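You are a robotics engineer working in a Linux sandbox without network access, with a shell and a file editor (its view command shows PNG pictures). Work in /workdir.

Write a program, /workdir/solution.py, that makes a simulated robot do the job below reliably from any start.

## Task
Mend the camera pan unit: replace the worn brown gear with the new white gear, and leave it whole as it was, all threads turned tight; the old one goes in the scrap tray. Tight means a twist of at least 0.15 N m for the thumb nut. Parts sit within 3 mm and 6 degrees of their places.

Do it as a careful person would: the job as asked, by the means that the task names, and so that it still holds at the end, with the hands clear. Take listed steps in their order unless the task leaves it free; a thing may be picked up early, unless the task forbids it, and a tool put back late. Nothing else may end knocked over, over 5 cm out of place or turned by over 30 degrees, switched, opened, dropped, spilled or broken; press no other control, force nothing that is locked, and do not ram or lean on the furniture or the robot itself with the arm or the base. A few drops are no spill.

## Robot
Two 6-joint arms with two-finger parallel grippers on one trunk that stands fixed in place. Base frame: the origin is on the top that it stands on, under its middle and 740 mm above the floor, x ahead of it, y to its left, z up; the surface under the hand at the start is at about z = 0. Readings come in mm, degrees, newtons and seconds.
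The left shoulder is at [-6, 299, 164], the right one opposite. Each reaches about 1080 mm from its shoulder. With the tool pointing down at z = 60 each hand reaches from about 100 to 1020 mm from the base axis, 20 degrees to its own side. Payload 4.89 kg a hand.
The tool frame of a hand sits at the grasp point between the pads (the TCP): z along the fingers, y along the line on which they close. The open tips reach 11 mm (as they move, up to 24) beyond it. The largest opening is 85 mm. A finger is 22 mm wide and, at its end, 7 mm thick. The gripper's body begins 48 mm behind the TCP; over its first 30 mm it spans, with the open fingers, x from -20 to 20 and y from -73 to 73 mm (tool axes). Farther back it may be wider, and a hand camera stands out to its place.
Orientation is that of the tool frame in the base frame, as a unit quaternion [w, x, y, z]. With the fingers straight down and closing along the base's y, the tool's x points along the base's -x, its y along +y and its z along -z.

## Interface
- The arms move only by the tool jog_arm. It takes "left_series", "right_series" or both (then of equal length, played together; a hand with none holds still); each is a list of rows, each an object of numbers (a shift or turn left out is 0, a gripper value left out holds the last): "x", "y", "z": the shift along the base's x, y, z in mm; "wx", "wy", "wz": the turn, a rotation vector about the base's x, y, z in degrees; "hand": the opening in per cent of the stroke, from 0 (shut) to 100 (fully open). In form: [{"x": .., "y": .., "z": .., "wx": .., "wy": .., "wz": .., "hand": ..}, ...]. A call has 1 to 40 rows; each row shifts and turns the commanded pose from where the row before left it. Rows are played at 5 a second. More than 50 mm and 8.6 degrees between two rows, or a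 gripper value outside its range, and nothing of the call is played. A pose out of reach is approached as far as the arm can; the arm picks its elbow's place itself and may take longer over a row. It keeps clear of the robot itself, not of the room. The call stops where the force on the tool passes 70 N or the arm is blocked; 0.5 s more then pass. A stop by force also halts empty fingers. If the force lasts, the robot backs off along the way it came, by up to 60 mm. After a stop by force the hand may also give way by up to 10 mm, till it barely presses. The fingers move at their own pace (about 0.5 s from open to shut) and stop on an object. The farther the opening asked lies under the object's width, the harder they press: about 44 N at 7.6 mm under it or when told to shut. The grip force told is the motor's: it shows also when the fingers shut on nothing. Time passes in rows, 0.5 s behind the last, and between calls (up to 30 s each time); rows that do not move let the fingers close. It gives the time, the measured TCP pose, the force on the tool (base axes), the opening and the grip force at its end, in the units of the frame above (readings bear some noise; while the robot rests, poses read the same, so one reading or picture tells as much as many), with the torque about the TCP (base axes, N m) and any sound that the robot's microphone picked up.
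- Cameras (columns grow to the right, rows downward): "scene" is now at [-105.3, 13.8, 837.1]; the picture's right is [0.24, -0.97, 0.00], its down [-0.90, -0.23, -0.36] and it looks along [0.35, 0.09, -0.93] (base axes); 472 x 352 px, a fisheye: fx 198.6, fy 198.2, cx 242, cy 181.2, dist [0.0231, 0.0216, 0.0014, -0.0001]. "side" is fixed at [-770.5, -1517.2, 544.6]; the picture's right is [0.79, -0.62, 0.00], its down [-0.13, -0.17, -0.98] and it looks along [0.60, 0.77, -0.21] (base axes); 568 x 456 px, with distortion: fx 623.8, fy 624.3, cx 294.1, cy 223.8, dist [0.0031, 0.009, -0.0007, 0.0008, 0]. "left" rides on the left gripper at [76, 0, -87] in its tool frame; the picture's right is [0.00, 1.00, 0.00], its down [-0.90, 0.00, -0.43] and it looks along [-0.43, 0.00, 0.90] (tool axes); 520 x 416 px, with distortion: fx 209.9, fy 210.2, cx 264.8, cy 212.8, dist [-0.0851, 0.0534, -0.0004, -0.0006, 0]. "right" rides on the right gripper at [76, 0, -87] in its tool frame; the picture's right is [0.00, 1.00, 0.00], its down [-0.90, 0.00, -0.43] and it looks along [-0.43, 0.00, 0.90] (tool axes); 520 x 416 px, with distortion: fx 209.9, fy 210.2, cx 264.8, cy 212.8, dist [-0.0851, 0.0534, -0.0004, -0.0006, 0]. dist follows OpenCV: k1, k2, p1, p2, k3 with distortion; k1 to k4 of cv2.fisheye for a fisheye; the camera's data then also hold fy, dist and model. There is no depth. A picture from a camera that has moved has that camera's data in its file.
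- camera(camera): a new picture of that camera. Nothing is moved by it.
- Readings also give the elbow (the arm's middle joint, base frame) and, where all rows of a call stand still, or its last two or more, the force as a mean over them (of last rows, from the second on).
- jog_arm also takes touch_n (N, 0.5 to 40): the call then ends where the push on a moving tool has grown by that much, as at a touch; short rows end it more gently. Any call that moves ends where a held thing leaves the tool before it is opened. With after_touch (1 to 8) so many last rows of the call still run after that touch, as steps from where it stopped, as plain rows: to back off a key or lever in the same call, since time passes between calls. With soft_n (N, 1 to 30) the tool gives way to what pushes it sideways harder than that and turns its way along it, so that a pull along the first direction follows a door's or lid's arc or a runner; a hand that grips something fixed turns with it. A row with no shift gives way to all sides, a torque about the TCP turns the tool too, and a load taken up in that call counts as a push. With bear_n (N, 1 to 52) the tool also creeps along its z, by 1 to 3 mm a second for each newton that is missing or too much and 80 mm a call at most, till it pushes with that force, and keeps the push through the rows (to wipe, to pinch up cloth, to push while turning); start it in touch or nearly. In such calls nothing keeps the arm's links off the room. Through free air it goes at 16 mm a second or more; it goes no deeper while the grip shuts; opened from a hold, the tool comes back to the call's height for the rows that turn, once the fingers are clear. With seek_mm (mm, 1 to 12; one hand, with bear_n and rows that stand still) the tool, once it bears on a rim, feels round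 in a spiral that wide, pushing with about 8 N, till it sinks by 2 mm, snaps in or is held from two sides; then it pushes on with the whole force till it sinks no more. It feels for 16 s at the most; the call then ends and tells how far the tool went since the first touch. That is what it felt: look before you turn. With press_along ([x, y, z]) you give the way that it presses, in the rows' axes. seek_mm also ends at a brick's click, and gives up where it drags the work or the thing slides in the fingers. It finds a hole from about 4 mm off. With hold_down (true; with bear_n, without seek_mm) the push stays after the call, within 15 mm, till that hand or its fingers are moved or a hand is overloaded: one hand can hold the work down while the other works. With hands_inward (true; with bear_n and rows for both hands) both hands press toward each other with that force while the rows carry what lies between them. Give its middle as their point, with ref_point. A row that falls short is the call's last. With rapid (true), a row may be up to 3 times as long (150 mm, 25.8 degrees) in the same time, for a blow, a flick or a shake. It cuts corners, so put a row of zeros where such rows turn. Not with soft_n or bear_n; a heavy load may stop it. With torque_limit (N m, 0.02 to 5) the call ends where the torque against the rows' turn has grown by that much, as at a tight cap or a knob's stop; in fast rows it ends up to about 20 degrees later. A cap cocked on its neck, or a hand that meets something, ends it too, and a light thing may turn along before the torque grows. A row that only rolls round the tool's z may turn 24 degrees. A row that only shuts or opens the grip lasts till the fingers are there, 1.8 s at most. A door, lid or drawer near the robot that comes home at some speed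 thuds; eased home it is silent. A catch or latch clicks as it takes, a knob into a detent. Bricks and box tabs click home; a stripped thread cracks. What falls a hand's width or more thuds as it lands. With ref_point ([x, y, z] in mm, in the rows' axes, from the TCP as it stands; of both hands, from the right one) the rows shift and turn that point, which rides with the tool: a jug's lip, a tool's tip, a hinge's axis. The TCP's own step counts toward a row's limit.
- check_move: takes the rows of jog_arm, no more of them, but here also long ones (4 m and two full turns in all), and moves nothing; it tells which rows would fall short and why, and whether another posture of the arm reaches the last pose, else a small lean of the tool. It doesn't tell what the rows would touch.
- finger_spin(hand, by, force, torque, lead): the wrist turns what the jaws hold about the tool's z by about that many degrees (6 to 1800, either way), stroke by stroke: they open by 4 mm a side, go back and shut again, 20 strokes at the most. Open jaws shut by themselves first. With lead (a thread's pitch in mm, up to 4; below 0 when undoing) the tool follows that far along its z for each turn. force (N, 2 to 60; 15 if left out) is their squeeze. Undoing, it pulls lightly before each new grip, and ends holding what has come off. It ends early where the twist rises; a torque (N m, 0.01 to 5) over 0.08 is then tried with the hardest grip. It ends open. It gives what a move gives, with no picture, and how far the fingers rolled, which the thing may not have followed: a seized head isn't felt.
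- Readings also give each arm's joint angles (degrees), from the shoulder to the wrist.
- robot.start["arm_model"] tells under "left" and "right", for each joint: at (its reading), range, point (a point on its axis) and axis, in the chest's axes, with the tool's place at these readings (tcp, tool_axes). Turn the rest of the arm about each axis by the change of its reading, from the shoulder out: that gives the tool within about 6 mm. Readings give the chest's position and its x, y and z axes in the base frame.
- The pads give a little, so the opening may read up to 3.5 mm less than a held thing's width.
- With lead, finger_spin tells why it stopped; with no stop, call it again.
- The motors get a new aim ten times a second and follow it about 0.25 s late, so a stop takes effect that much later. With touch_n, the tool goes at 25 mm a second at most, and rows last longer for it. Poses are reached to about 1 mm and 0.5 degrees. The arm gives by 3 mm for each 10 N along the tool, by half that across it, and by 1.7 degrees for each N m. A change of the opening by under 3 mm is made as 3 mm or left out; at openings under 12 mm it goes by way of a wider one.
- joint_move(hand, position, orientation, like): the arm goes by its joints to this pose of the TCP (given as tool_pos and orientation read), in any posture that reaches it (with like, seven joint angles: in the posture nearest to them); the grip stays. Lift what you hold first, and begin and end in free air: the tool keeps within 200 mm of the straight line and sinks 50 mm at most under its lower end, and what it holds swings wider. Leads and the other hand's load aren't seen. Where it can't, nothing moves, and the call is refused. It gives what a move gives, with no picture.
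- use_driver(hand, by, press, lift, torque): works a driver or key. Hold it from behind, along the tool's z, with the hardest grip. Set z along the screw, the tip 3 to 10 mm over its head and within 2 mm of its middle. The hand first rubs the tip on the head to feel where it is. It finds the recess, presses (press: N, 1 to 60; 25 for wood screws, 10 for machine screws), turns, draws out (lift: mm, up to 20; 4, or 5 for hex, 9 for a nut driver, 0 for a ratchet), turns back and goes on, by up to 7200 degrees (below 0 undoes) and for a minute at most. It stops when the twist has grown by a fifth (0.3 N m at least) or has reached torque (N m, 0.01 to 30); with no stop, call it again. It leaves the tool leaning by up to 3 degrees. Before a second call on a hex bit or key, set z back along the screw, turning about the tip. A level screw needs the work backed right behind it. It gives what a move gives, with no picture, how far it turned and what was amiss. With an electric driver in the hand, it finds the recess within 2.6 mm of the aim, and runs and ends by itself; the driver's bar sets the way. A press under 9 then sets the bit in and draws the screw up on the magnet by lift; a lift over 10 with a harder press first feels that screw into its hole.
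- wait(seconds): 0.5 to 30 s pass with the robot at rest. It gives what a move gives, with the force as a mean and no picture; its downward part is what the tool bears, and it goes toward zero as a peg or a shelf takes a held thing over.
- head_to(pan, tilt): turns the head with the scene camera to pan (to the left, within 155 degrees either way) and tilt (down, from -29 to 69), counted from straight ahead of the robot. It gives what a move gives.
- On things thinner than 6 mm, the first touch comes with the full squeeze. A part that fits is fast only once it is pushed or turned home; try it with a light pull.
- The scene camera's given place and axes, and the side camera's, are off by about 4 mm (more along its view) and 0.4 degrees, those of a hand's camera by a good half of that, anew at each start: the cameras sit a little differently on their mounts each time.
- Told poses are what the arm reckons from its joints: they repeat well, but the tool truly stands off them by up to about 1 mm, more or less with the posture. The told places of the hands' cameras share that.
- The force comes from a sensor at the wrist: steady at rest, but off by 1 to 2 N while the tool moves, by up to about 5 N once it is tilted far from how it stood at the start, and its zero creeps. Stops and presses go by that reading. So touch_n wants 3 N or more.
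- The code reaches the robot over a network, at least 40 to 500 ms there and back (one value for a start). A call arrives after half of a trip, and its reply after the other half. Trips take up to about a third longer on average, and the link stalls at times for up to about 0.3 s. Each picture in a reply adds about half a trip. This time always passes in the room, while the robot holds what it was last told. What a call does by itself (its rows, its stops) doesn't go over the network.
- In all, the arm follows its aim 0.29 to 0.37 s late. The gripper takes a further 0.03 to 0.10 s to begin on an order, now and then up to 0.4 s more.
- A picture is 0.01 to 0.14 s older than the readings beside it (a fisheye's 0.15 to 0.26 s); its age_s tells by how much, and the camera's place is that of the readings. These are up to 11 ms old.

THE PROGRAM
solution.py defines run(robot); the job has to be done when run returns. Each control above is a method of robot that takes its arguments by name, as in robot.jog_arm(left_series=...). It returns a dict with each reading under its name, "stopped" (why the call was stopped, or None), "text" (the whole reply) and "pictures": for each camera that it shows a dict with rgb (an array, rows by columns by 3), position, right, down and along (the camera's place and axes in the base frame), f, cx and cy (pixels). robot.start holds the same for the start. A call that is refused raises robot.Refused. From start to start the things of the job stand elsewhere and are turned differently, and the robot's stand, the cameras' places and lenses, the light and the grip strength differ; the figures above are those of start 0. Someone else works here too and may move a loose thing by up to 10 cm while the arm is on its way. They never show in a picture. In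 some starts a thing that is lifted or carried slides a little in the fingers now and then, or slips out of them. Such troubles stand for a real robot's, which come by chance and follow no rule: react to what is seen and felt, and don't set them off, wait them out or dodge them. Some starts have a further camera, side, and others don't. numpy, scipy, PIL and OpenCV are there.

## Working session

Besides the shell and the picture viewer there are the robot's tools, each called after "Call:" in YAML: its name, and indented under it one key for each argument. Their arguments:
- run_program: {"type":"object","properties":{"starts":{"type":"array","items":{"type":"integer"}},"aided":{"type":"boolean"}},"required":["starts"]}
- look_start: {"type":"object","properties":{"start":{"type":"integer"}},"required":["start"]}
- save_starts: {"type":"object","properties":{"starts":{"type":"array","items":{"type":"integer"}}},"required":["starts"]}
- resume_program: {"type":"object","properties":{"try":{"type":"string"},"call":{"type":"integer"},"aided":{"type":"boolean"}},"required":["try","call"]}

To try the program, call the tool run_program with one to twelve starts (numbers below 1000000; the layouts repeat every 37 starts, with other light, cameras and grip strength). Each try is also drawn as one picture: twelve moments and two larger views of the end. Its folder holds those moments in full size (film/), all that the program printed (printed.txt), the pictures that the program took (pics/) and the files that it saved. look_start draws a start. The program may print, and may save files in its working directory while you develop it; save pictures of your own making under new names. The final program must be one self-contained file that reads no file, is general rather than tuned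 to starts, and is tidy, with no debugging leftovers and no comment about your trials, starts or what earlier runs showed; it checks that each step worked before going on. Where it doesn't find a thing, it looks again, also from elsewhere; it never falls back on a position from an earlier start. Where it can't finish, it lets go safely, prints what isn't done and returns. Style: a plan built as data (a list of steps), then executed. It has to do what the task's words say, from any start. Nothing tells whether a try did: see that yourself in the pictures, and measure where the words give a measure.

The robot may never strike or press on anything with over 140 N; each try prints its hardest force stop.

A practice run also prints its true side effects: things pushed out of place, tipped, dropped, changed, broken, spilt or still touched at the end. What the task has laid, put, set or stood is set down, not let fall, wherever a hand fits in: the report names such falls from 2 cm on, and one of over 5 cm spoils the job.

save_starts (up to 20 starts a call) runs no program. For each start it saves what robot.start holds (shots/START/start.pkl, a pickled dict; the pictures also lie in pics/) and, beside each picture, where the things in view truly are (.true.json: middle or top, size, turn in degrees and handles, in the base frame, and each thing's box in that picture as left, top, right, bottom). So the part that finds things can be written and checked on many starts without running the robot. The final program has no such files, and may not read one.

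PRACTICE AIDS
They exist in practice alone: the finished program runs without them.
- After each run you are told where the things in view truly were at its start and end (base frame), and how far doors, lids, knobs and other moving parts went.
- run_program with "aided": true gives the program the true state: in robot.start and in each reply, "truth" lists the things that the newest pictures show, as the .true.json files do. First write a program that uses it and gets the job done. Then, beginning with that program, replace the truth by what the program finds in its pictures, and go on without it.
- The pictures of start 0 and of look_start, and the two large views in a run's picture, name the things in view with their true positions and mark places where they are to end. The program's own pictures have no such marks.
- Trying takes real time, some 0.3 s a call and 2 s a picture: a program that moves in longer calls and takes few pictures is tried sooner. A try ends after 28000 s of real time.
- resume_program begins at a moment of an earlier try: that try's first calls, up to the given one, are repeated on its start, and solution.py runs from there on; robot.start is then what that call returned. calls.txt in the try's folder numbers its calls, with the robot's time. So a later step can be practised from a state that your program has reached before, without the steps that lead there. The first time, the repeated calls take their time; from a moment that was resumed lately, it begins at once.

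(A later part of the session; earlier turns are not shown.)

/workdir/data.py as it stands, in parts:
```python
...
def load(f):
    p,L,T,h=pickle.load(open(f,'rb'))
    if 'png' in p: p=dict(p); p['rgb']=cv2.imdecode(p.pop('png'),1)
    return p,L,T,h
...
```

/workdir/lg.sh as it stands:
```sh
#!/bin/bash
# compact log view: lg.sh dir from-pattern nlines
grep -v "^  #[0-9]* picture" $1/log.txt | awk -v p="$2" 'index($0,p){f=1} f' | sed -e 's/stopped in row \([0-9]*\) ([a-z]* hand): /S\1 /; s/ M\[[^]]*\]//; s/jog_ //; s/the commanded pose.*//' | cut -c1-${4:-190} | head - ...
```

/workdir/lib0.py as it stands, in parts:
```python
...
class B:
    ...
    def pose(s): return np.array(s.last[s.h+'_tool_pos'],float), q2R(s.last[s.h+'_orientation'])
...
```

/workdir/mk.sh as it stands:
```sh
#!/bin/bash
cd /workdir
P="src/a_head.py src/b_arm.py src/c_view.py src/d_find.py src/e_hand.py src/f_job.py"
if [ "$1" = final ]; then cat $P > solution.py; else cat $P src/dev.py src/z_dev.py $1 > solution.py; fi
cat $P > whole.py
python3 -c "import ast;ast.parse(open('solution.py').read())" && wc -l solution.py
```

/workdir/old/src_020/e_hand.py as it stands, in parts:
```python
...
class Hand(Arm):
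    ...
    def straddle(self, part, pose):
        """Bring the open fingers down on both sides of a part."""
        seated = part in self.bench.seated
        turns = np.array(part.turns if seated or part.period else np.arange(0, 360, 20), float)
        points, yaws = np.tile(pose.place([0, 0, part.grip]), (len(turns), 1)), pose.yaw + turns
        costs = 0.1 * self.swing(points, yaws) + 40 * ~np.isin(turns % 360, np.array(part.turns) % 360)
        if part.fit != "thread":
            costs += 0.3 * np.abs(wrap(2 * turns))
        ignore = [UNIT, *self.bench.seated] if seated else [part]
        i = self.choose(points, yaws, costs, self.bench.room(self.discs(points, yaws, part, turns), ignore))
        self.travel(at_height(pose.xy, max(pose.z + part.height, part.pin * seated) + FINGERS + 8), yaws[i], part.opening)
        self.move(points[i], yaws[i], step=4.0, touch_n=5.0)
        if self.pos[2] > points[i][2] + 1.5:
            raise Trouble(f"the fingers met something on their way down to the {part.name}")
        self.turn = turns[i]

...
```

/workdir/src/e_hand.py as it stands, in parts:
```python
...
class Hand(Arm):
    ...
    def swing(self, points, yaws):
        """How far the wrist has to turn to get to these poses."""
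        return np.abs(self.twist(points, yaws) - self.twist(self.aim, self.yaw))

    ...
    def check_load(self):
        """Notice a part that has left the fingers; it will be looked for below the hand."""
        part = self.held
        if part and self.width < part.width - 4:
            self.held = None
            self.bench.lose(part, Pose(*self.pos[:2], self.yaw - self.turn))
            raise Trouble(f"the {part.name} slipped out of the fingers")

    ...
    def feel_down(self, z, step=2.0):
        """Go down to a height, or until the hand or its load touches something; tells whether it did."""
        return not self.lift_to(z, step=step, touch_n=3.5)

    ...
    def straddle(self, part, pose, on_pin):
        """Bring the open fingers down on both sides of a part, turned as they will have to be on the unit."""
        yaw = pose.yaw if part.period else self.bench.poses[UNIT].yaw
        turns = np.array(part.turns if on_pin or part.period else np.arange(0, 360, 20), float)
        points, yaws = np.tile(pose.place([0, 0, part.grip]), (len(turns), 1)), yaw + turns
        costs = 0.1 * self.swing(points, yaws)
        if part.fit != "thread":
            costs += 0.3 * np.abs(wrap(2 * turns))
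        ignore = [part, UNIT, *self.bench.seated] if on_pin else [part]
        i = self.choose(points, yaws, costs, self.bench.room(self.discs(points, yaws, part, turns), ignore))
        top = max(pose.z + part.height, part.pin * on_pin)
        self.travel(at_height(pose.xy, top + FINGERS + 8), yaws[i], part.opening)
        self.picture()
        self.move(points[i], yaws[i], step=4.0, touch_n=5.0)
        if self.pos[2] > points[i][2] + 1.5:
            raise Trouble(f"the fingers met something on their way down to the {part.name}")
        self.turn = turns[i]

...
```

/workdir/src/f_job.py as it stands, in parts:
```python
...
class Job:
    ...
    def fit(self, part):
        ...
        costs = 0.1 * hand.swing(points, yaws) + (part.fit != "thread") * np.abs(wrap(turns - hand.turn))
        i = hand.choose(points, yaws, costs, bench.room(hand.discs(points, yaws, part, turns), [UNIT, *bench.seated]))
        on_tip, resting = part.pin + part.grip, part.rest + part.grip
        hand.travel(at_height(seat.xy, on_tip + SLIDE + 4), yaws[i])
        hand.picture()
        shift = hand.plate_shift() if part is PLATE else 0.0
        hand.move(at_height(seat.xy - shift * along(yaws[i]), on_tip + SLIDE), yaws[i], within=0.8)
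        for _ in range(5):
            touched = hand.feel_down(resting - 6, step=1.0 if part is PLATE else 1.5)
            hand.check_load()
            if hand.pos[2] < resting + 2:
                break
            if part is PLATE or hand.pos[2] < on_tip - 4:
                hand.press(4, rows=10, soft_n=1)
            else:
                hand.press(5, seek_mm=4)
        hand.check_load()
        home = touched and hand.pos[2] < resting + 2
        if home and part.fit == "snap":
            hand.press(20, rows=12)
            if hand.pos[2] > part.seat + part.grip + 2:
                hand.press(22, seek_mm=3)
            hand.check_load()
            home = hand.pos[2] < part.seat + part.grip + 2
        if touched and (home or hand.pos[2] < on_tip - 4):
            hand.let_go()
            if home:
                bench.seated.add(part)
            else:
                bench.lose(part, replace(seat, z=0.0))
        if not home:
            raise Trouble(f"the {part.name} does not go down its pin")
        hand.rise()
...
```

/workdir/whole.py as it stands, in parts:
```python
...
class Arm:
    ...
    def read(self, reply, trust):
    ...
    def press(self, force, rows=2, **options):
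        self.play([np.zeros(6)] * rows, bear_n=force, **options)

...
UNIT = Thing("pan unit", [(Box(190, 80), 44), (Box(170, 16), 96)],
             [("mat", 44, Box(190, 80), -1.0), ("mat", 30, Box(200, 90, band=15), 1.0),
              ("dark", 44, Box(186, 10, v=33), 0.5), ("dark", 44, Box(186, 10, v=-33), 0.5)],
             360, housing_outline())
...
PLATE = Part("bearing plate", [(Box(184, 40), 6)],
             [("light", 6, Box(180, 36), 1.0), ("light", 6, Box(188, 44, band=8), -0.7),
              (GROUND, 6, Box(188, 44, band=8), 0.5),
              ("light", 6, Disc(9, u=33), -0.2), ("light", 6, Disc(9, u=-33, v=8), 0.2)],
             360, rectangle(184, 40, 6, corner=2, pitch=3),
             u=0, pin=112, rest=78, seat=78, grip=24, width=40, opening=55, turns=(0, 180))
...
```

```bash
cd /workdir && ./lg.sh runs/025_start0 "#1 " 230 200
```

```text
  #1 984s r [280.0, -199.5, 185.0] yaw 60.4 F[-0.4, 0.7, -1.1] w40.0  
== park 
  #3 985s r [300.1, -119.5, 184.6] yaw 60.5 F[-0.1, 0.1, -0.5] w40.0  
  #4 987s r [300.1, -119.6, 52.2] yaw 60.5 F[-0.7, 0.2, 0.2] w40.0  
  #5 990s r [300.3, -119.5, 24.0] yaw 60.4 F[-1.0, 0.6, 3.9] w40.0 {'touch_n': 3.5} S12 TOUCH
  #6 992s r [300.2, -119.5, 23.9] yaw 60.4 F[-0.7, 0.4, 1.5] w55.4  
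  #7 994s r [300.4, -119.9, 185.0] yaw 60.4 F[-0.5, -0.1, 0.3] w55.4  
== put_on bearing plate
  #9 996s r [230.4, -42.4, 174.4] yaw 30.1 F[0.2, 0.4, 0.6] w55.4  
     match (165.20 -80.50 yaw -59.75 z 0.0) score 0.92
     outline (165.15 -80.24 yaw -59.63 z 0.0) share 0.99
   > find pan unit (165.15 -80.24 yaw -59.63 z 0.0)
     T pan unit housing [165.0, -81.0, 48.0] -60.0 0 [0.0, 96.0]
== take bearing plate
  #12 999s r [366.8, -157.4, 184.3] yaw -29.5 F[-1.7, 1.2, 1.1] w55.4  
  #13 1000s r [366.3, -157.2, 134.9] yaw -29.5 F[-0.3, 0.2, 0.7] w55.4  
     match (300.30 -119.50 yaw -119.59 z 0.0) score 0.94
     share blue 0.00
     share red 0.00
     outline (299.80 -120.17 yaw -119.65 z 0.0) share 0.92
   > find bearing plate (299.80 -120.17 yaw -119.65 z 0.0)
     T bearing plate [299.0, -121.0, 3.0] -120.0 0 [0.0, 6.0]
  #16 1002s r [367.0, -157.2, 184.5] yaw -29.5 F[-0.8, 0.1, 0.9] w55.4  
  #17 1005s r [300.4, -121.2, 185.0] yaw 60.4 F[-0.3, 0.5, 0.5] w55.4  
  #18 1007s r [300.3, -120.7, 38.6] yaw 60.3 F[-0.1, 1.1, 1.6] w55.4  
  #20 1009s r [300.5, -120.6, 23.5] yaw 60.3 F[-0.9, 0.9, 0.7] w55.4 {'touch_n': 5.0} 
   > straddle bearing plate 180.0
  #21 1011s r [300.4, -120.6, 23.5] yaw 60.3 F[-2.1, 1.1, 2.0] w40.0  
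  #22 1013s r [300.3, -120.8, 185.5] yaw 60.3 F[-0.5, 0.2, -0.2] w40.0  
== fit bearing plate
  #24 1016s r [164.9, -80.1, 185.6] yaw 120.2 F[0.4, 0.5, -0.1] w40.0  
  #25 1016s r [165.8, -80.0, 152.8] yaw 120.3 F[-0.4, 0.5, 0.2] w40.0  
   > plate_shift  -0.27987501358132505
  #28 1018s r [165.7, -79.8, 148.2] yaw 120.3 F[-0.4, 1.1, 0.3] w40.0  
  #29 1027s r [165.3, -80.0, 108.0] yaw 120.3 F[-0.9, 0.2, -0.4] w40.0 {'touch_n': 3.5} 
  #30 1030s r [165.6, -79.7, 101.1] yaw 120.3 F[-0.2, 0.7, 0.8] w40.0 {'touch_n': 3.5} S10 TOUCH
  #31 1031s r [165.6, -79.7, 101.0] yaw 120.3 F[-0.5, 0.7, 1.0] w55.4  
  #32 1032s r [165.4, -79.8, 185.0] yaw 120.3 F[-0.3, 0.7, 1.2] w55.4  
  #34 1036s r [98.9, -119.4, 174.3] yaw -149.6 F[-0.1, 0.7, 0.6] w55.4  
     match (165.15 -80.24 yaw -59.63 z 0.0) score 0.88
     outline (165.32 -80.47 yaw -59.74 z 0.0) share 1.00
   > find pan unit (165.32 -80.47 yaw -59.74 z 0.0)
     T pan unit housing [165.0, -81.0, 48.0] -60.0 0 [0.0, 96.0]
     share light 0.94
== put_on thumb nut at the motor end
  #37 1038s r [99.0, -119.4, 174.3] yaw -149.7 F[-0.2, 0.6, 0.2] w55.4  
     match (165.32 -80.47 yaw -59.74 z 0.0) score 0.88
     outline (165.33 -80.49 yaw -59.79 z 0.0) share 1.00
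   > find pan unit (165.33 -80.49 yaw -59.79 z 0.0)
     T pan unit housing [165.0, -81.0, 48.0] -60.0 0 [0.0, 96.0]
== take thumb nut at the motor end
  #40 1040s r [114.1, 41.7, 184.3] yaw -149.7 F[-0.8, 0.6, 0.5] w55.4  
  #41 1041s r [114.3, 41.8, 135.3] yaw -149.7 F[-0.4, 0.8, 0.6] w55.4  
     match (180.00 80.00 yaw 0.00 z 0.0) score 0.90
     share blue 0.00
     share red 0.00
     outline (180.06 79.91 yaw -0.00 z 0.0) share 1.00
   > find thumb nut at the motor end (180.06 79.91 yaw -0.00 z 0.0)
     T thumb nut [260.0, 100.0, 9.0] 59.0 0 [0.0, 18.0]
     T thumb nut [180.0, 80.0, 9.0] -20.0 0 [0.0, 18.0]
  #44 1043s r [114.3, 41.6, 185.2] yaw -149.7 F[-1.3, 0.5, 0.2] w55.4  
  #45 1044s r [179.4, 79.6, 185.2] yaw -139.6 F[-0.6, 0.4, 0.1] w33.5  
  #46 1046s r [180.1, 79.6, 51.0] yaw -139.7 F[0.0, 0.1, 1.0] w33.5  
  #48 1048s r [180.2, 79.4, 29.3] yaw -139.7 F[-1.0, 0.5, 1.0] w33.5 {'touch_n': 5.0} 
   > straddle thumb nut at the motor end 280.0
  #49 1049s r [180.2, 79.4, 29.3] yaw -139.7 F[-0.7, 0.2, 1.2] w22.0  
  #50 1051s r [179.7, 79.3, 184.7] yaw -139.7 F[-0.8, 0.8, 0.0] w22.0  
== fit thumb nut at the motor end
  #52 1053s r [125.9, -13.2, 184.6] yaw -149.9 F[-0.5, 0.4, 0.8] w22.0  
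  #53 1054s r [125.5, -13.0, 141.3] yaw -149.9 F[-0.5, 1.8, 0.1] w22.0  
  #55 1055s r [125.7, -12.9, 137.8] yaw -149.9 F[-0.2, 1.2, 0.1] w22.0  
  #56 1059s r [125.8, -13.1, 122.2] yaw -149.9 F[-1.4, -0.4, 1.1] w22.0 {'touch_n': 3.5} S13 TOUCH
  #57 1063s r [125.8, -13.2, 122.1] yaw -149.7 F[-1.3, -0.4, 1.0] w22.0 {'bear_n': 5, 'seek_mm': 4} the right tool went since the first touch: [0.0, -0.1, 0.0] | S2 it sank and bears again, or is held
  #58 1064s r [125.8, -13.2, 122.1] yaw -149.7 F[-0.8, 0.1, 1.1] w22.0 {'touch_n': 3.5} S3 TOUCH
  #59 1069s r [125.8, -13.1, 122.0] yaw -149.9 F[-1.0, -0.4, 1.6] w22.0 {'bear_n': 5, 'seek_mm': 4} the right tool went since the first touch: [-0.1, 0.1, -0.1] | S2 it sank and bears again, or is hel
  #60 1070s r [125.8, -13.2, 122.0] yaw -149.9 F[-1.4, 0.6, 0.6] w22.0 {'touch_n': 3.5} S3 TOUCH
  #61 1074s r [125.9, -13.4, 121.9] yaw -150.2 F[-0.6, -0.2, 1.0] w22.0 {'bear_n': 5, 'seek_mm': 4} the right tool went since the first touch: [0.1, -0.2, -0.1] | S2 it sank and bears again, or is hel
  #62 1075s r [125.9, -13.4, 121.9] yaw -150.2 F[-1.0, 0.1, 1.1] w22.0 {'touch_n': 3.5} S3 TOUCH
  #63 1079s r [125.8, -13.3, 121.9] yaw -150.2 F[-0.4, -0.7, 1.2] w22.0 {'bear_n': 5, 'seek_mm': 4} the right tool went since the first touch: [0.0, 0.0, 0.0] | S2 it sank and bears again, or is held 
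  #64 1080s r [125.8, -13.4, 121.9] yaw -150.2 F[-1.0, -0.3, 1.1] w22.0 {'touch_n': 3.5} S3 TOUCH
  #65 1084s r [125.8, -13.3, 121.8] yaw -150.2 F[0.4, -0.4, 1.7] w22.0 {'bear_n': 5, 'seek_mm': 4} the right tool went since the first touch: [-0.1, 0.0, 0.0] | S2 it sank and bears again, or is held 
  !! fit thumb nut at the motor end Trouble('the thumb nut at the motor end does not go down its pin')
  !! put_on thumb nut at the motor end Trouble('the thumb nut at the motor end does not go down its pin')
== recover 
  #66 1088s r [125.6, -13.6, 185.1] yaw -150.2 F[-0.9, 0.9, 0.3] w22.0  
== park 
  #68 1090s r [179.9, 80.0, 185.2] yaw -150.2 F[-1.2, 0.4, -0.2] w22.0  
  #69 1091s r [180.5, 79.7, 58.1] yaw -150.2 F[-0.3, 0.1, 0.2] w22.0  
  #70 1094s r [180.4, 79.6, 32.9] yaw -150.2 F[-0.6, 0.4, 1.9] w22.0 {'touch_n': 3.5} S11 TOUCH
  #71 1095s r [180.4, 79.6, 32.8] yaw -150.2 F[-1.0, 0.1, 1.3] w33.5  
  #72 1097s r [180.1, 79.7, 185.0] yaw -150.2 F[-0.3, 1.3, -0.5] w33.5  
== put_on thumb nut at the motor end
  #74 1099s r [99.5, -118.6, 174.3] yaw -149.9 F[-0.8, 0.6, 0.2] w33.5  
     match (165.33 -82.99 yaw -59.79 z 0.0) score 0.87
     outline (164.55 -80.72 yaw -59.33 z 0.0) share 1.00
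   > find pan unit (164.55 -80.72 yaw -59.33 z 0.0)
     T pan unit housing [165.0, -81.0, 48.0] -60.0 0 [0.0, 96.0]
== take thumb nut at the motor end
  #77 1102s r [130.9, 21.5, 184.6] yaw -130.2 F[-0.6, -0.1, 1.5] w33.5  
  #78 1103s r [131.1, 22.0, 134.6] yaw -130.3 F[-0.2, 0.7, 0.6] w33.5  
     match (180.40 80.60 yaw -70.20 z 0.0) score 0.91
     share blue 0.00
     share red 0.00
     outline (180.59 80.19 yaw -70.20 z 0.0) share 1.00
   > find thumb nut at the motor end (180.59 80.19 yaw -70.20 z 0.0)
     T thumb nut [260.0, 100.0, 9.0] 59.0 0 [0.0, 18.0]
     T thumb nut [181.0, 80.0, 9.0] -31.0 0 [0.0, 18.0]
  #81 1104s r [131.3, 21.5, 184.9] yaw -130.3 F[-0.9, 0.4, 0.1] w33.5  
  #82 1106s r [180.5, 80.9, 185.1] yaw -139.3 F[-1.0, 1.0, 0.0] w33.5  
  #83 1107s r [180.6, 80.3, 51.4] yaw -139.3 F[-1.6, 1.2, 0.6] w33.5  
  #85 1110s r [180.5, 80.8, 29.7] yaw -139.3 F[-0.2, 0.5, 0.9] w33.5 {'touch_n': 5.0} 
   > straddle thumb nut at the motor end 280.0
  #86 1111s r [180.5, 80.8, 29.6] yaw -139.3 F[-0.6, 0.3, 1.0] w21.6  
  #87 1113s r [180.4, 80.7, 185.1] yaw -139.3 F[-1.1, 0.9, -0.5] w21.6  
== fit thumb nut at the motor end
  #89 1114s r [124.6, -14.3, 184.7] yaw -149.3 F[0.0, 0.3, 0.5] w21.6  
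  #90 1115s r [124.7, -14.2, 141.7] yaw -149.1 F[-0.4, 0.3, 1.1] w21.6  
  #92 1117s r [124.9, -13.6, 137.9] yaw -149.1 F[-0.6, 0.7, 0.8] w21.6  
  #93 1120s r [125.5, -13.5, 120.2] yaw -149.1 F[0.1, 0.5, 0.7] w21.6 {'touch_n': 3.5} S15 TOUCH
  #94 1122s r [124.3, -13.4, 120.3] yaw -149.1 F[-0.8, 0.4, 0.5] w34.6  
  #95 1123s r [124.1, -13.6, 185.5] yaw -149.1 F[-0.7, 0.5, 0.0] w34.6  
  #97 1125s r [98.9, -119.5, 175.1] yaw -149.6 F[-0.9, 1.1, 0.4] w34.6  
     match (164.55 -80.72 yaw -59.33 z 0.0) score 0.87
     outline (164.90 -80.51 yaw -59.45 z 0.0) share 1.00
   > find pan unit (164.90 -80.51 yaw -59.45 z 0.0)
     T pan unit housing [165.0, -81.0, 48.0] -60.0 0 [0.0, 96.0]
     share light 0.84
== tighten thumb nut at the motor end
  #100 1126s r [98.8, -119.2, 175.0] yaw -149.6 F[-0.5, 1.3, 0.4] w34.6  
     match (164.90 -80.51 yaw -59.45 z 0.0) score 0.88
     outline (164.75 -80.44 yaw -59.43 z 0.0) share 1.00
   > find pan unit (164.75 -80.44 yaw -59.43 z 0.0)
     T pan unit housing [165.0, -81.0, 48.0] -60.0 0 [0.0, 96.0]
  #103 1128s r [124.5, -13.2, 185.0] yaw -149.6 F[0.2, -0.2, 0.8] w34.6  
  #104 1130s r [124.9, -13.0, 139.1] yaw -149.6 F[-1.0, -0.4, 0.4] w34.6  
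  #106 1132s r [124.9, -12.8, 117.9] yaw -149.6 F[-0.7, 0.8, 0.7] w34.6 {'touch_n': 5.0} 
   > straddle thumb nut at the motor end 270.0
  #107 1196s fing r [124.4, -13.6, 115.4] yaw -89.0 F[-1.0, 0.8, -0.2] w32.0 {'by': 1800, 'lead': 1.0, 'torque': 0.25, 'force': 15} fingers rolled: 1200.0 | strokes: 7
  #108 1256s fing r [124.3, -14.1, 112.0] yaw -88.9 F[-0.6, 1.4, -0.3] w32.0 {'by': 1800, 'lead': 1.0, 'torque': 0.25, 'force': 15} fingers rolled: 900.0 | strokes: 6
  #109 1279s fing r [123.1, -14.3, 111.1] yaw 1.5 F[-0.3, 0.8, 0.3] w32.0 {'by': 1800, 'lead': 1.0, 'torque': 0.25, 'force': 15} fingers rolled: 79.0 | strokes: 3 | stopped: the twist at the wrist ros
  #110 1280s r [122.9, -14.8, 141.3] yaw 1.5 F[-1.0, 0.6, -0.9] w32.0  
  #111 1281s r [123.0, -14.7, 141.3] yaw 1.5 F[-0.8, 0.8, -0.8] w0.0  
  #112 1285s r [123.0, -14.4, 126.0] yaw 1.5 F[-1.9, 0.6, 0.8] w0.0 {'touch_n': 3.5} S14 TOUCH
  #113 1286s r [122.8, -14.6, 184.6] yaw 1.5 F[-0.6, 0.1, -0.7] w0.0  
== put_on thumb nut at the output end
  #115 1288s r [230.1, -42.0, 174.7] yaw 30.3 F[-0.8, 0.2, 0.5] w0.0  
     match (162.25 -80.44 yaw -59.43 z 0.0) score 0.87
     outline (163.54 -81.13 yaw -58.51 z 0.0) share 1.00
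   > find pan unit (163.54 -81.13 yaw -58.51 z 0.0)
     T pan unit housing [164.0, -81.0, 48.0] -59.0 0 [0.0, 96.0]
== take thumb nut at the output end
  #118 1290s r [326.0, 138.8, 184.2] yaw 30.0 F[-0.4, 0.8, -0.5] w0.0  
  #119 1291s r [325.9, 138.5, 135.0] yaw 30.0 F[-0.5, 0.5, 0.3] w0.0  
     match (260.00 100.00 yaw 0.00 z 0.0) score 0.91
     share blue 0.00
     share red 0.00
     outline (260.12 100.59 yaw -0.00 z 0.0) share 1.00
   > find thumb nut at the output end (260.12 100.59 yaw -0.00 z 0.0)
     T thumb nut [260.0, 100.0, 9.0] 59.0 0 [0.0, 18.0]
  #122 1293s r [325.4, 138.1, 185.2] yaw 30.0 F[-0.5, 0.7, -0.1] w0.0  
  #123 1294s r [260.6, 100.5, 184.4] yaw 41.4 F[-0.2, 0.5, -0.2] w33.8  
  #124 1296s r [260.4, 100.9, 50.9] yaw 41.4 F[-0.7, 0.7, 0.4] w33.8  
  #126 1298s r [260.6, 100.7, 29.3] yaw 41.5 F[-0.6, 0.9, 0.1] w33.8 {'touch_n': 5.0} 
   > straddle thumb nut at the output end 100.0
  #127 1299s r [260.5, 100.6, 29.3] yaw 41.5 F[-0.2, 0.6, 0.3] w21.2  
  #128 1301s r [260.3, 100.5, 185.0] yaw 41.5 F[-0.2, 1.3, -1.0] w21.2  
== fit thumb nut at the output end
  #130 1303s r [204.2, -147.1, 184.3] yaw 31.5 F[-0.8, 0.4, -1.2] w21.2  
  #131 1304s r [204.2, -148.2, 141.6] yaw 31.5 F[-0.5, 0.2, 0.1] w21.2  
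  #133 1306s r [204.6, -148.0, 138.0] yaw 31.5 F[-0.5, 0.5, -0.3] w21.2  
  #134 1310s r [204.3, -147.9, 118.2] yaw 31.5 F[-1.1, 0.1, 0.3] w21.2 {'touch_n': 3.5} S16 TOUCH
  #135 1311s r [204.3, -147.9, 118.2] yaw 31.5 F[-0.4, 1.0, 0.1] w33.8  
  #136 1312s r [204.0, -148.3, 185.4] yaw 31.5 F[-0.4, 0.2, -1.1] w33.8  
  #138 1314s r [228.0, -40.9, 174.9] yaw 31.6 F[-0.1, 0.0, 0.2] w33.8  
     match (163.54 -81.13 yaw -58.51 z 0.0) score 0.88
     outline (163.35 -81.24 yaw -58.70 z 0.0) share 1.00
   > find pan unit (163.35 -81.24 yaw -58.70 z 0.0)
     T pan unit housing [163.0, -81.0, 48.0] -59.0 0 [0.0, 96.0]
     share light 0.87
== tighten thumb nut at the output end
  #141 1315s r [228.1, -41.0, 175.0] yaw 31.4 F[0.1, 0.1, 0.8] w33.8  
     match (163.35 -81.24 yaw -58.70 z 0.0) score 0.88
     outline (163.34 -81.28 yaw -58.66 z 0.0) share 1.00
   > find pan unit (163.34 -81.28 yaw -58.66 z 0.0)
     T pan unit housing [163.0, -81.0, 48.0] -59.0 0 [0.0, 96.0]
  #144 1317s r [204.2, -147.4, 184.7] yaw 31.4 F[-0.7, 1.1, -0.9] w33.8  
  #145 1319s r [204.0, -147.9, 139.0] yaw 31.4 F[-0.5, 0.4, 0.3] w33.8  
  #147 1321s r [204.0, -147.7, 118.1] yaw 31.4 F[-1.2, 0.4, -0.2] w33.8 {'touch_n': 5.0} 
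   > straddle thumb nut at the output end 90.0
  #148 1383s fing r [203.4, -148.6, 114.8] yaw -118.6 F[-0.1, 0.5, -1.1] w32.0 {'by': 1800, 'lead': 1.0, 'torque': 0.25, 'force': 15} fingers rolled: 1050.0 | strokes: 7
  #149 1443s fing r [202.4, -149.8, 111.2] yaw -118.5 F[0.4, 0.2, -0.4] w32.0 {'by': 1800, 'lead': 1.0, 'torque': 0.25, 'force': 15} fingers rolled: 900.0 | strokes: 6
  #150 1477s fing r [202.3, -149.5, 110.5] yaw 60.1 F[-0.2, -0.4, 0.3] w32.0 {'by': 1800, 'lead': 1.0, 'torque': 0.25, 'force': 15} fingers rolled: 226.0 | strokes: 4 | stopped: the twist at the wrist
  #151 1478s r [202.3, -149.3, 141.2] yaw 60.1 F[-0.3, -0.1, -0.5] w32.0  
  #152 1479s r [202.3, -149.3, 141.2] yaw 60.1 F[-0.1, -0.3, -0.7] w0.0  
  #153 1483s r [202.2, -149.3, 125.8] yaw 60.1 F[0.1, 0.0, 0.1] w0.0 {'touch_n': 3.5} S14 TOUCH
  #154 1484s r [202.1, -149.5, 184.4] yaw 60.1 F[-0.4, -0.7, -0.5] w0.0  
== put_on study camera
  #156 1486s r [228.3, -41.4, 174.2] yaw 31.3 F[-0.3, -1.2, 0.1] w0.0  
     match (163.34 -83.78 yaw -58.66 z 0.0) score 0.87
     outline (162.79 -81.93 yaw -59.31 z 0.0) share 1.00
   > find pan unit (162.79 -81.93 yaw -59.31 z 0.0)
     T pan unit housing [163.0, -82.0, 48.0] -60.0 0 [0.0, 96.0]
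== take study camera
  #159 1488s r [324.7, 17.8, 184.8] yaw 30.1 F[-1.2, -0.2, -0.6] w0.0  
  #160 1489s r [324.4, 18.1, 135.0] yaw 30.1 F[0.0, -0.2, 0.3] w0.0  
     match (260.00 -20.00 yaw -60.00 z 0.0) score 1.00
     share blue 0.00
     share red 0.00
     outline (259.81 -19.92 yaw -59.37 z 0.0) share 1.00
   > find study camera (259.81 -19.92 yaw -59.37 z 0.0)
     T study camera [255.0, -23.0, 22.0] -59.0 0 [0.0, 43.0]
  #163 1491s r [324.9, 17.7, 184.7] yaw 30.1 F[-0.3, 0.0, -0.8] w0.0  
  #164 1497s r [259.5, -19.8, 185.4] yaw -149.6 F[0.0, 0.1, -1.1] w64.4  
  #165 1498s r [259.1, -20.2, 76.0] yaw -149.3 F[0.7, -0.3, -0.4] w64.4  
  #167 1501s r [260.0, -19.9, 37.8] yaw -149.3 F[-0.7, -0.7, 0.6] w64.4 {'touch_n': 5.0} 
   > straddle study camera -90.0
  #168 1503s r [260.0, -19.8, 38.0] yaw -149.3 F[-0.3, -0.9, 1.1] w43.9  
  #169 1505s r [259.7, -20.1, 184.4] yaw -149.3 F[-0.1, -1.0, -1.3] w43.9  
== fit study camera
  #171 1507s r [179.3, -109.6, 184.2] yaw -149.1 F[-0.6, 0.2, -0.1] w43.9  
  #172 1508s r [179.6, -109.7, 165.6] yaw -149.1 F[-0.3, -0.3, -0.5] w43.9  
  #174 1509s r [179.4, -109.8, 161.9] yaw -149.1 F[-0.8, -0.1, 0.2] w43.9  
  #175 1512s r [179.6, -110.1, 142.1] yaw -149.1 F[0.0, 0.6, -0.5] w43.9 {'touch_n': 3.5} 
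  !! fit study camera Trouble('the study camera does not go down its pin')
  !! put_on study camera Trouble('the study camera does not go down its pin')
== recover 
  #176 1515s r [179.6, -110.1, 184.3] yaw -149.1 F[0.3, -0.1, -0.5] w43.9  
== park 
  #178 1517s r [260.1, -39.6, 184.7] yaw -149.1 F[-0.9, 0.0, 0.2] w43.9  
  #179 1518s r [259.9, -40.1, 66.5] yaw -149.1 F[0.1, -0.1, -0.9] w43.9  
```

View /workdir/runs/025_start0/film.png

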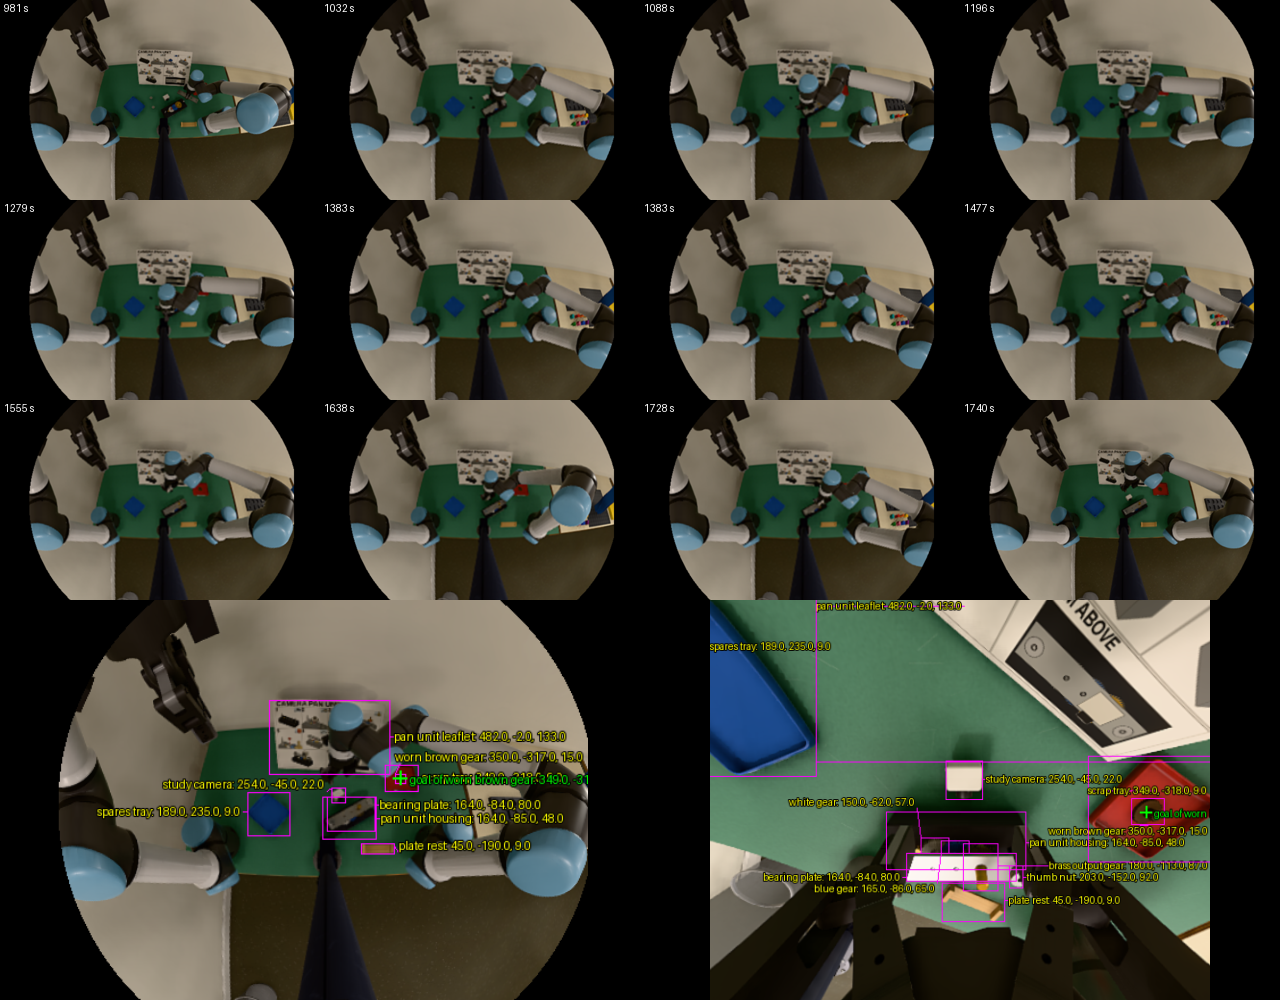

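```bash
cd /workdir && ./lg.sh runs/025_start0 "#175 " 200 170 | grep -v "share \|match\|outline" | grep -A8 "== fit\|> find study" | cut -c1-170 | head -130
```

```text
   > find study camera (259.50 -39.92 yaw -59.14 z 0.0)
     T study camera [255.0, -43.0, 22.0] -59.0 0 [0.0, 43.0]
  #191 1532s r [193.9, -2.9, 185.3] yaw 151.0 F[-0.3, -0.6, -0.5] w64.8  
  #192 1535s r [259.7, -40.3, 185.1] yaw -149.6 F[-0.6, -0.5, 0.0] w64.8  
  #193 1536s r [259.2, -39.7, 75.5] yaw -149.1 F[-1.4, -0.6, -0.3] w64.8  
  #195 1539s r [259.6, -40.2, 37.6] yaw -149.1 F[0.2, 0.2, -0.2] w64.8 {'touch_n': 5.0} 
   > straddle study camera -90.0
  #196 1541s r [259.6, -40.2, 37.8] yaw -149.1 F[0.0, -0.1, -0.2] w43.9  
  #197 1543s r [259.4, -40.0, 184.6] yaw -149.1 F[0.0, -0.3, -0.7] w43.9  
== fit study camera
  #199 1545s r [179.4, -110.8, 183.9] yaw -149.7 F[0.0, -0.7, -0.7] w43.9  
  #200 1546s r [179.8, -110.5, 166.1] yaw -149.7 F[0.1, -0.6, 0.1] w43.9  
  #202 1547s r [179.9, -110.6, 161.8] yaw -149.1 F[0.5, -1.2, 0.2] w43.9  
  #203 1551s r [179.3, -110.5, 142.4] yaw -149.1 F[-0.1, -0.6, 0.5] w43.9 {'touch_n': 3.5} 
  !! fit study camera Trouble('the study camera does not go down its pin')
  !! put_on study camera Trouble('the study camera does not go down its pin')
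== recover 
  #204 1553s r [179.1, -110.4, 184.7] yaw -149.1 F[0.2, -0.5, 0.0] w43.9  
--
   > find study camera (259.54 -39.79 yaw -59.19 z 0.0)
     T study camera [255.0, -43.0, 22.0] -59.0 0 [0.0, 43.0]
  #219 1571s r [193.5, -3.1, 185.2] yaw 150.8 F[-0.5, -0.1, 0.0] w64.8  
  #220 1573s r [259.3, -40.1, 184.9] yaw -149.1 F[-0.7, 0.4, -0.3] w64.8  
  #221 1575s r [259.7, -39.8, 74.9] yaw -149.3 F[-0.6, -0.7, -0.1] w64.8  
  #223 1578s r [259.6, -39.7, 38.0] yaw -149.3 F[-0.4, 0.2, -0.5] w64.8 {'touch_n': 5.0} 
   > straddle study camera -90.0
  #224 1580s r [259.6, -39.7, 38.0] yaw -149.3 F[-0.1, -0.5, 0.3] w43.9  
  #225 1582s r [259.2, -40.0, 185.2] yaw -149.3 F[-0.6, -0.4, -1.2] w43.9  
== fit study camera
  #227 1583s r [179.2, -110.8, 184.7] yaw -149.3 F[0.4, -0.3, -1.0] w43.9  
  #228 1584s r [179.5, -111.0, 166.5] yaw -149.3 F[-1.2, -0.3, -0.5] w43.9  
  #230 1585s r [179.3, -110.9, 162.3] yaw -149.3 F[-0.8, -0.2, -0.6] w43.9  
  #231 1589s r [179.4, -110.8, 142.3] yaw -149.3 F[-0.3, 0.3, -1.5] w43.9 {'touch_n': 3.5} 
  !! fit study camera Trouble('the study camera does not go down its pin')
  !! put_on study camera Trouble('the study camera does not go down its pin')
== recover 
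  #232 1592s r [179.0, -110.7, 184.8] yaw -149.3 F[0.2, -1.0, -0.3] w43.9  
--
   > find study camera (260.00 -39.76 yaw -58.93 z 0.0)
     T study camera [255.0, -43.0, 22.0] -59.0 0 [0.0, 43.0]
  #247 1609s r [193.1, -3.9, 184.8] yaw 150.5 F[-0.5, -0.3, -0.2] w64.8  
  #248 1612s r [260.1, -40.2, 184.7] yaw -148.8 F[-0.8, -0.3, -0.4] w64.8  
  #249 1613s r [259.5, -40.6, 75.7] yaw -148.8 F[-0.4, 0.0, 0.5] w64.8  
  #251 1616s r [259.9, -40.3, 37.3] yaw -148.8 F[-0.2, -0.4, 0.4] w64.8 {'touch_n': 5.0} 
   > straddle study camera -90.0
  #252 1619s r [260.0, -40.3, 37.7] yaw -148.9 F[-0.3, -0.9, 0.9] w43.9  
  #253 1620s r [259.4, -40.5, 185.0] yaw -148.9 F[-0.4, -0.6, -1.8] w43.9  
== fit study camera
  #255 1622s r [179.3, -110.4, 183.7] yaw -149.4 F[-0.2, -0.8, -0.2] w43.9  
  #256 1623s r [179.3, -110.4, 165.6] yaw -149.4 F[-0.3, -0.8, -0.7] w43.9  
  #258 1624s r [179.4, -110.5, 161.9] yaw -149.4 F[-0.8, 0.0, -0.2] w43.9  
  #259 1628s r [179.3, -110.3, 142.0] yaw -149.4 F[-0.1, -0.4, -0.4] w43.9 {'touch_n': 3.5} 
  !! fit study camera Trouble('the study camera does not go down its pin')
  !! put_on study camera Trouble('the study camera does not go down its pin')
== recover 
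  #260 1630s r [179.7, -110.6, 184.6] yaw -149.4 F[0.0, -0.5, -1.1] w43.9  
--
   > find study camera (259.66 -39.81 yaw -59.42 z 0.0)
     T study camera [255.0, -43.0, 22.0] -60.0 0 [0.0, 43.0]
  #275 1648s r [193.8, -2.7, 184.6] yaw 150.9 F[0.2, -0.5, -0.5] w64.8  
  #276 1650s r [259.8, -39.6, 185.1] yaw -149.4 F[-0.2, -0.7, 0.1] w64.8  
  #277 1652s r [259.9, -40.2, 75.7] yaw -149.4 F[-0.1, 0.2, -0.3] w64.8  
  #279 1655s r [260.0, -39.7, 37.3] yaw -149.4 F[0.4, -0.6, -0.4] w64.8 {'touch_n': 5.0} 
   > straddle study camera -90.0
  #280 1657s r [259.9, -39.7, 37.4] yaw -149.4 F[0.2, -0.6, -0.4] w43.9  
  #281 1658s r [259.6, -39.7, 184.7] yaw -149.4 F[-1.1, -0.6, -0.7] w43.9  
== fit study camera
  #283 1660s r [180.0, -110.3, 183.9] yaw -149.5 F[-0.4, 0.6, -0.6] w43.9  
  #284 1661s r [180.0, -110.1, 165.4] yaw -149.4 F[-0.2, -1.0, 0.1] w43.9  
  #286 1662s r [180.0, -110.3, 161.5] yaw -149.5 F[0.1, 0.0, -0.8] w43.9  
  #287 1666s r [179.6, -110.6, 143.4] yaw -149.5 F[-1.0, -0.5, 1.1] w43.9 {'touch_n': 3.5} S13 TOUCH
  #288 1670s r [179.2, -110.7, 141.6] yaw -149.4 F[-3.6, -3.8, 17.5] w43.9 {'bear_n': 20} heard: snap
  #289 1686s r [179.9, -111.2, 141.5] yaw -149.5 F[-1.9, -2.7, 3.3] w43.9 {'bear_n': 22, 'seek_mm': 3} the right tool went since the first touch: [0.8, -0.6, -0.1]
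  #290 1688s r [179.9, -111.2, 141.5] yaw -149.5 F[-0.2, 0.5, -0.2] w64.8  
  !! fit study camera Trouble('the study camera does not go down its pin')
--
== fit study camera
  #306 1703s r [180.1, -110.7, 184.7] yaw -149.3 F[-0.7, -0.4, -0.5] w43.9  
  #307 1704s r [179.7, -110.8, 166.4] yaw -149.1 F[0.3, 0.4, -0.5] w43.9  
  #309 1705s r [178.9, -110.8, 162.2] yaw -149.3 F[-1.3, 0.1, -0.5] w43.9  
  #310 1708s r [179.8, -110.4, 150.0] yaw -149.3 F[-0.4, -0.3, 1.3] w43.9 {'touch_n': 3.5} S11 TOUCH
  #311 1711s r [180.0, -109.8, 148.9] yaw -149.3 F[-1.5, -3.7, 19.9] w43.9 {'bear_n': 20} heard: snap
  #312 1728s r [180.5, -113.4, 149.2] yaw -149.8 F[-7.6, 1.9, 8.8] w43.9 {'bear_n': 22, 'seek_mm': 3} the right tool went since the first touch: [0.7, -3.5, -0.1]
  !! fit study camera Trouble('the study camera does not go down its pin')
  !! put_on study camera Trouble('the study camera does not go down its pin')
```

```bash
cd /workdir && ./lg.sh runs/025_start0 "#287 " 60 200; ls runs/025_start0 | tail -20; python3 - <<'E'
import pickle,glob
for f in sorted(glob.glob('runs/025_start0/p*.pkl'))[-14:]:
    p,r,t,c=pickle.load(open(f,'rb'))
    print(f.split('/')[-1], r['right_tool_pos'], [(x['name'],x['centre'],x.get('foot_top_z'),x.get('yaw'),x.get('tilt')) for x in t if 'study' in x['name'] or 'brass' in x['name']])
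E
```

```text
  #287 1666s r [179.6, -110.6, 143.4] yaw -149.5 F[-1.0, -0.5, 1.1] w43.9 {'touch_n': 3.5} S13 TOUCH
  #288 1670s r [179.2, -110.7, 141.6] yaw -149.4 F[-3.6, -3.8, 17.5] w43.9 {'bear_n': 20} heard: snap
  #289 1686s r [179.9, -111.2, 141.5] yaw -149.5 F[-1.9, -2.7, 3.3] w43.9 {'bear_n': 22, 'seek_mm': 3} the right tool went since the first touch: [0.8, -0.6, -0.1]
  #290 1688s r [179.9, -111.2, 141.5] yaw -149.5 F[-0.2, 0.5, -0.2] w64.8  
  !! fit study camera Trouble('the study camera does not go down its pin')
  !! put_on study camera Trouble('the study camera does not go down its pin')
== recover 
  #291 1689s r [179.8, -110.4, 183.8] yaw -149.5 F[-0.5, -0.5, 0.0] w64.8  
== put_on study camera
  #293 1691s r [97.4, -120.3, 174.3] yaw -149.6 F[0.0, -0.1, 0.2] w64.8  
     match (162.66 -82.16 yaw -59.35 z 0.0) score 0.84
     outline (162.72 -82.28 yaw -59.30 z 0.0) share 0.99
   > find pan unit (162.72 -82.28 yaw -59.30 z 0.0)
     T pan unit housing [163.0, -82.0, 48.0] -60.0 0 [0.0, 96.0]
== take study camera
  #296 1692s r [97.4, -120.1, 174.3] yaw -149.0 F[0.3, 0.1, 0.5] w64.8  
     match (162.72 -82.28 yaw -59.30 z 0.0) score 0.85
     outline (162.60 -82.14 yaw -59.33 z 0.0) share 0.99
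   > find pan unit (162.60 -82.14 yaw -59.33 z 0.0)
     T pan unit housing [163.0, -82.0, 48.0] -60.0 0 [0.0, 96.0]
  #299 1694s r [179.8, -110.0, 186.2] yaw -149.5 F[-0.8, -0.3, 0.1] w64.8  
  #301 1698s r [179.6, -109.9, 148.9] yaw -149.5 F[-0.7, -0.6, 0.1] w64.8 {'touch_n': 5.0} 
   > straddle study camera -90.0
  #302 1699s r [179.6, -109.9, 149.0] yaw -149.3 F[-0.9, 0.1, -0.1] w43.9  
  #303 1701s r [179.8, -109.9, 152.7] yaw -149.3 F[-0.3, -0.3, -1.6] w43.9  
  #304 1702s r [180.0, -109.7, 185.2] yaw -149.3 F[-0.6, 0.1, -1.3] w43.9  heard: pop
== fit study camera
  #306 1703s r [180.1, -110.7, 184.7] yaw -149.3 F[-0.7, -0.4, -0.5] w43.9  
  #307 1704s r [179.7, -110.8, 166.4] yaw -149.1 F[0.3, 0.4, -0.5] w43.9  
  #309 1705s r [178.9, -110.8, 162.2] yaw -149.3 F[-1.3, 0.1, -0.5] w43.9  
  #310 1708s r [179.8, -110.4, 150.0] yaw -149.3 F[-0.4, -0.3, 1.3] w43.9 {'touch_n': 3.5} S11 TOUCH
  #311 1711s r [180.0, -109.8, 148.9] yaw -149.3 F[-1.5, -3.7, 19.9] w43.9 {'bear_n': 20} heard: snap
  #312 1728s r [180.5, -113.4, 149.2] yaw -149.8 F[-7.6, 1.9, 8.8] w43.9 {'bear_n': 22, 'seek_mm': 3} the right tool went since the first touch: [0.7, -3.5, -0.1]
  !! fit study camera Trouble('the study camera does not go down its pin')
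  !! put_on study camera Trouble('the study camera does not go down its pin')
== recover 
  #313 1731s r [182.2, -115.1, 182.6] yaw -149.2 F[-0.6, -0.1, -1.0] w43.9  heard: pop
== park 
  #315 1733s r [262.2, -41.2, 182.9] yaw -148.7 F[-0.3, -0.1, -1.4] w43.9  
  #316 1734s r [260.0, -40.3, 183.8] yaw -149.1 F[-0.3, -0.2, -1.5] w43.9  
  #317 1735s r [259.8, -41.1, 66.0] yaw -149.3 F[-1.3, -0.2, -0.1] w43.9  
  #318 1737s r [260.0, -40.8, 48.0] yaw -149.3 F[0.0, 0.1, 0.8] w43.9 {'touch_n': 3.5} S8 TOUCH
  #319 1738s r [260.0, -40.8, 48.0] yaw -149.3 F[0.0, -0.5, -0.2] w63.7  
  #320 1740s r [259.7, -40.8, 185.5] yaw -149.3 F[-0.8, -0.1, -0.8] w63.7  
p201_fit-study-camera.pkl
p213_find-pan-unit.pkl
p217_find-study-camera.pkl
p222_straddle-study-camera.pkl
p229_fit-study-camera.pkl
p241_find-pan-unit.pkl
p245_find-study-camera.pkl
p250_straddle-study-camera.pkl
p257_fit-study-camera.pkl
p269_find-pan-unit.pkl
p273_find-study-camera.pkl
p278_straddle-study-camera.pkl
p285_fit-study-camera.pkl
p294_find-pan-unit.pkl
p297_find-pan-unit.pkl
p300_straddle-study-camera.pkl
p308_fit-study-camera.pkl
pics
printed.txt
solution.py
p222_straddle-study-camera.pkl [259.7, -39.8, 74.9] [('brass output gear', [179.0, -111.0, 87.0], [62.0, 112.0], -60.0, 0), ('study camera', [255.0, -43.0, 22.0], [0.0, 43.0], -59.0, 0)]
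p229_fit-study-camera.pkl [179.5, -111.0, 166.5] [('brass output gear', [179.0, -111.0, 87.0], [62.0, 112.0], -60.0, 0), ('study camera', [174.0, -114.0, 150.0], [129.0, 172.0], -59.0, 0)]
p241_find-pan-unit.pkl [97.3, -121.6, 174.7] [('brass output gear', [179.0, -111.0, 87.0], [62.0, 112.0], -60.0, 0), ('study camera', [255.0, -43.0, 22.0], [0.0, 43.0], -59.0, 0)]
p245_find-study-camera.pkl [193.3, -3.3, 134.6] [('brass output gear', [179.0, -111.0, 87.0], [62.0, 112.0], -60.0, 0), ('study camera', [255.0, -43.0, 22.0], [0.0, 43.0], -59.0, 0)]
p250_straddle-study-camera.pkl [259.5, -40.6, 75.7] [('brass output gear', [179.0, -111.0, 87.0], [62.0, 112.0], -60.0, 0), ('study camera', [255.0, -43.0, 22.0], [0.0, 43.0], -59.0, 0)]
p257_fit-study-camera.pkl [179.3, -110.4, 165.6] [('brass output gear', [179.0, -111.0, 87.0], [62.0, 112.0], -60.0, 0), ('study camera', [175.0, -113.0, 150.0], [128.0, 172.0], -60.0, 0)]
p269_find-pan-unit.pkl [97.9, -121.1, 174.7] [('brass output gear', [179.0, -111.0, 87.0], [62.0, 112.0], -60.0, 0), ('study camera', [255.0, -43.0, 22.0], [0.0, 43.0], -60.0, 0)]
p273_find-study-camera.pkl [193.8, -2.4, 135.0] [('brass output gear', [179.0, -111.0, 87.0], [62.0, 112.0], -60.0, 0), ('study camera', [255.0, -43.0, 22.0], [0.0, 43.0], -60.0, 0)]
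p278_straddle-study-camera.pkl [259.9, -40.2, 75.7] [('brass output gear', [179.0, -111.0, 87.0], [62.0, 112.0], -60.0, 0), ('study camera', [255.0, -43.0, 22.0], [0.0, 43.0], -60.0, 0)]
p285_fit-study-camera.pkl [180.0, -110.1, 165.4] [('brass output gear', [179.0, -111.0, 87.0], [62.0, 112.0], -60.0, 0), ('study camera', [175.0, -113.0, 146.0], [124.0, 169.0], -59.0, 2)]
p294_find-pan-unit.pkl [97.4, -120.3, 174.3] [('brass output gear', [180.0, -110.0, 87.0], [62.0, 112.0], -60.0, 0), ('study camera', [175.0, -113.0, 123.0], [101.0, 144.0], -59.0, 0)]
p297_find-pan-unit.pkl [97.4, -120.1, 174.3] [('brass output gear', [180.0, -110.0, 87.0], [62.0, 112.0], -60.0, 0), ('study camera', [175.0, -113.0, 123.0], [101.0, 144.0], -59.0, 0)]
p300_straddle-study-camera.pkl [179.8, -110.0, 186.2] [('brass output gear', [180.0, -110.0, 87.0], [62.0, 112.0], -60.0, 0), ('study camera', [175.0, -113.0, 123.0], [101.0, 144.0], -59.0, 0)]
p308_fit-study-camera.pkl [179.7, -110.8, 166.4] [('brass output gear', [180.0, -111.0, 87.0], [62.0, 112.0], -59.0, 0), ('study camera', [174.0, -114.0, 140.0], [118.0, 162.0], -59.0, 1)]
```

```bash
cd /workdir && cp -r src old/src_025 && python3 - <<'E'
import re
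s=open('src/f_job.py').read()
s=s.replace("touched = hand.feel_down(resting - 6, step=1.0 if part is PLATE else 1.5)","touched = hand.feel_down(part.seat + part.grip - 6, step=1.0 if part is PLATE else 1.5)")
s=s.replace("""            hand.press(20, rows=12)
            if hand.pos[2] > part.seat + part.grip + 2:
                hand.press(22, seek_mm=3)
            hand.check_load()
            home = hand.pos[2] < part.seat + part.grip + 2
""","""            hand.press(20, rows=12)
            if "snap" not in hand.text and hand.pos[2] > part.seat + part.grip + 2:
                hand.press(22, seek_mm=3)
            hand.check_load()
            home = "snap" in hand.text or hand.pos[2] < part.seat + part.grip + 2
""")
open('src/f_job.py','w').write(s)
s=open('src/e_hand.py').read()
s=s.replace("""        yaw = pose.yaw if part.period else self.bench.poses[UNIT].yaw
""","")
s=s.replace("(len(turns), 1)), yaw + turns\n        costs = 0.1 * self.swing(points, yaws)\n        if part.fit","(len(turns), 1)), pose.yaw + turns\n        costs = 0.1 * self.swing(points, yaws)\n        if part.fit")
open('src/e_hand.py','w').write(s)
E
grep -n "pose.yaw + turns" src/e_hand.py; ./mk.sh
```

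```text
94:        yaws = pose.yaw + turns
202:        points, yaws = np.tile(pose.place([0, 0, part.grip]), (len(turns), 1)), pose.yaw + turns
1244 solution.py
```

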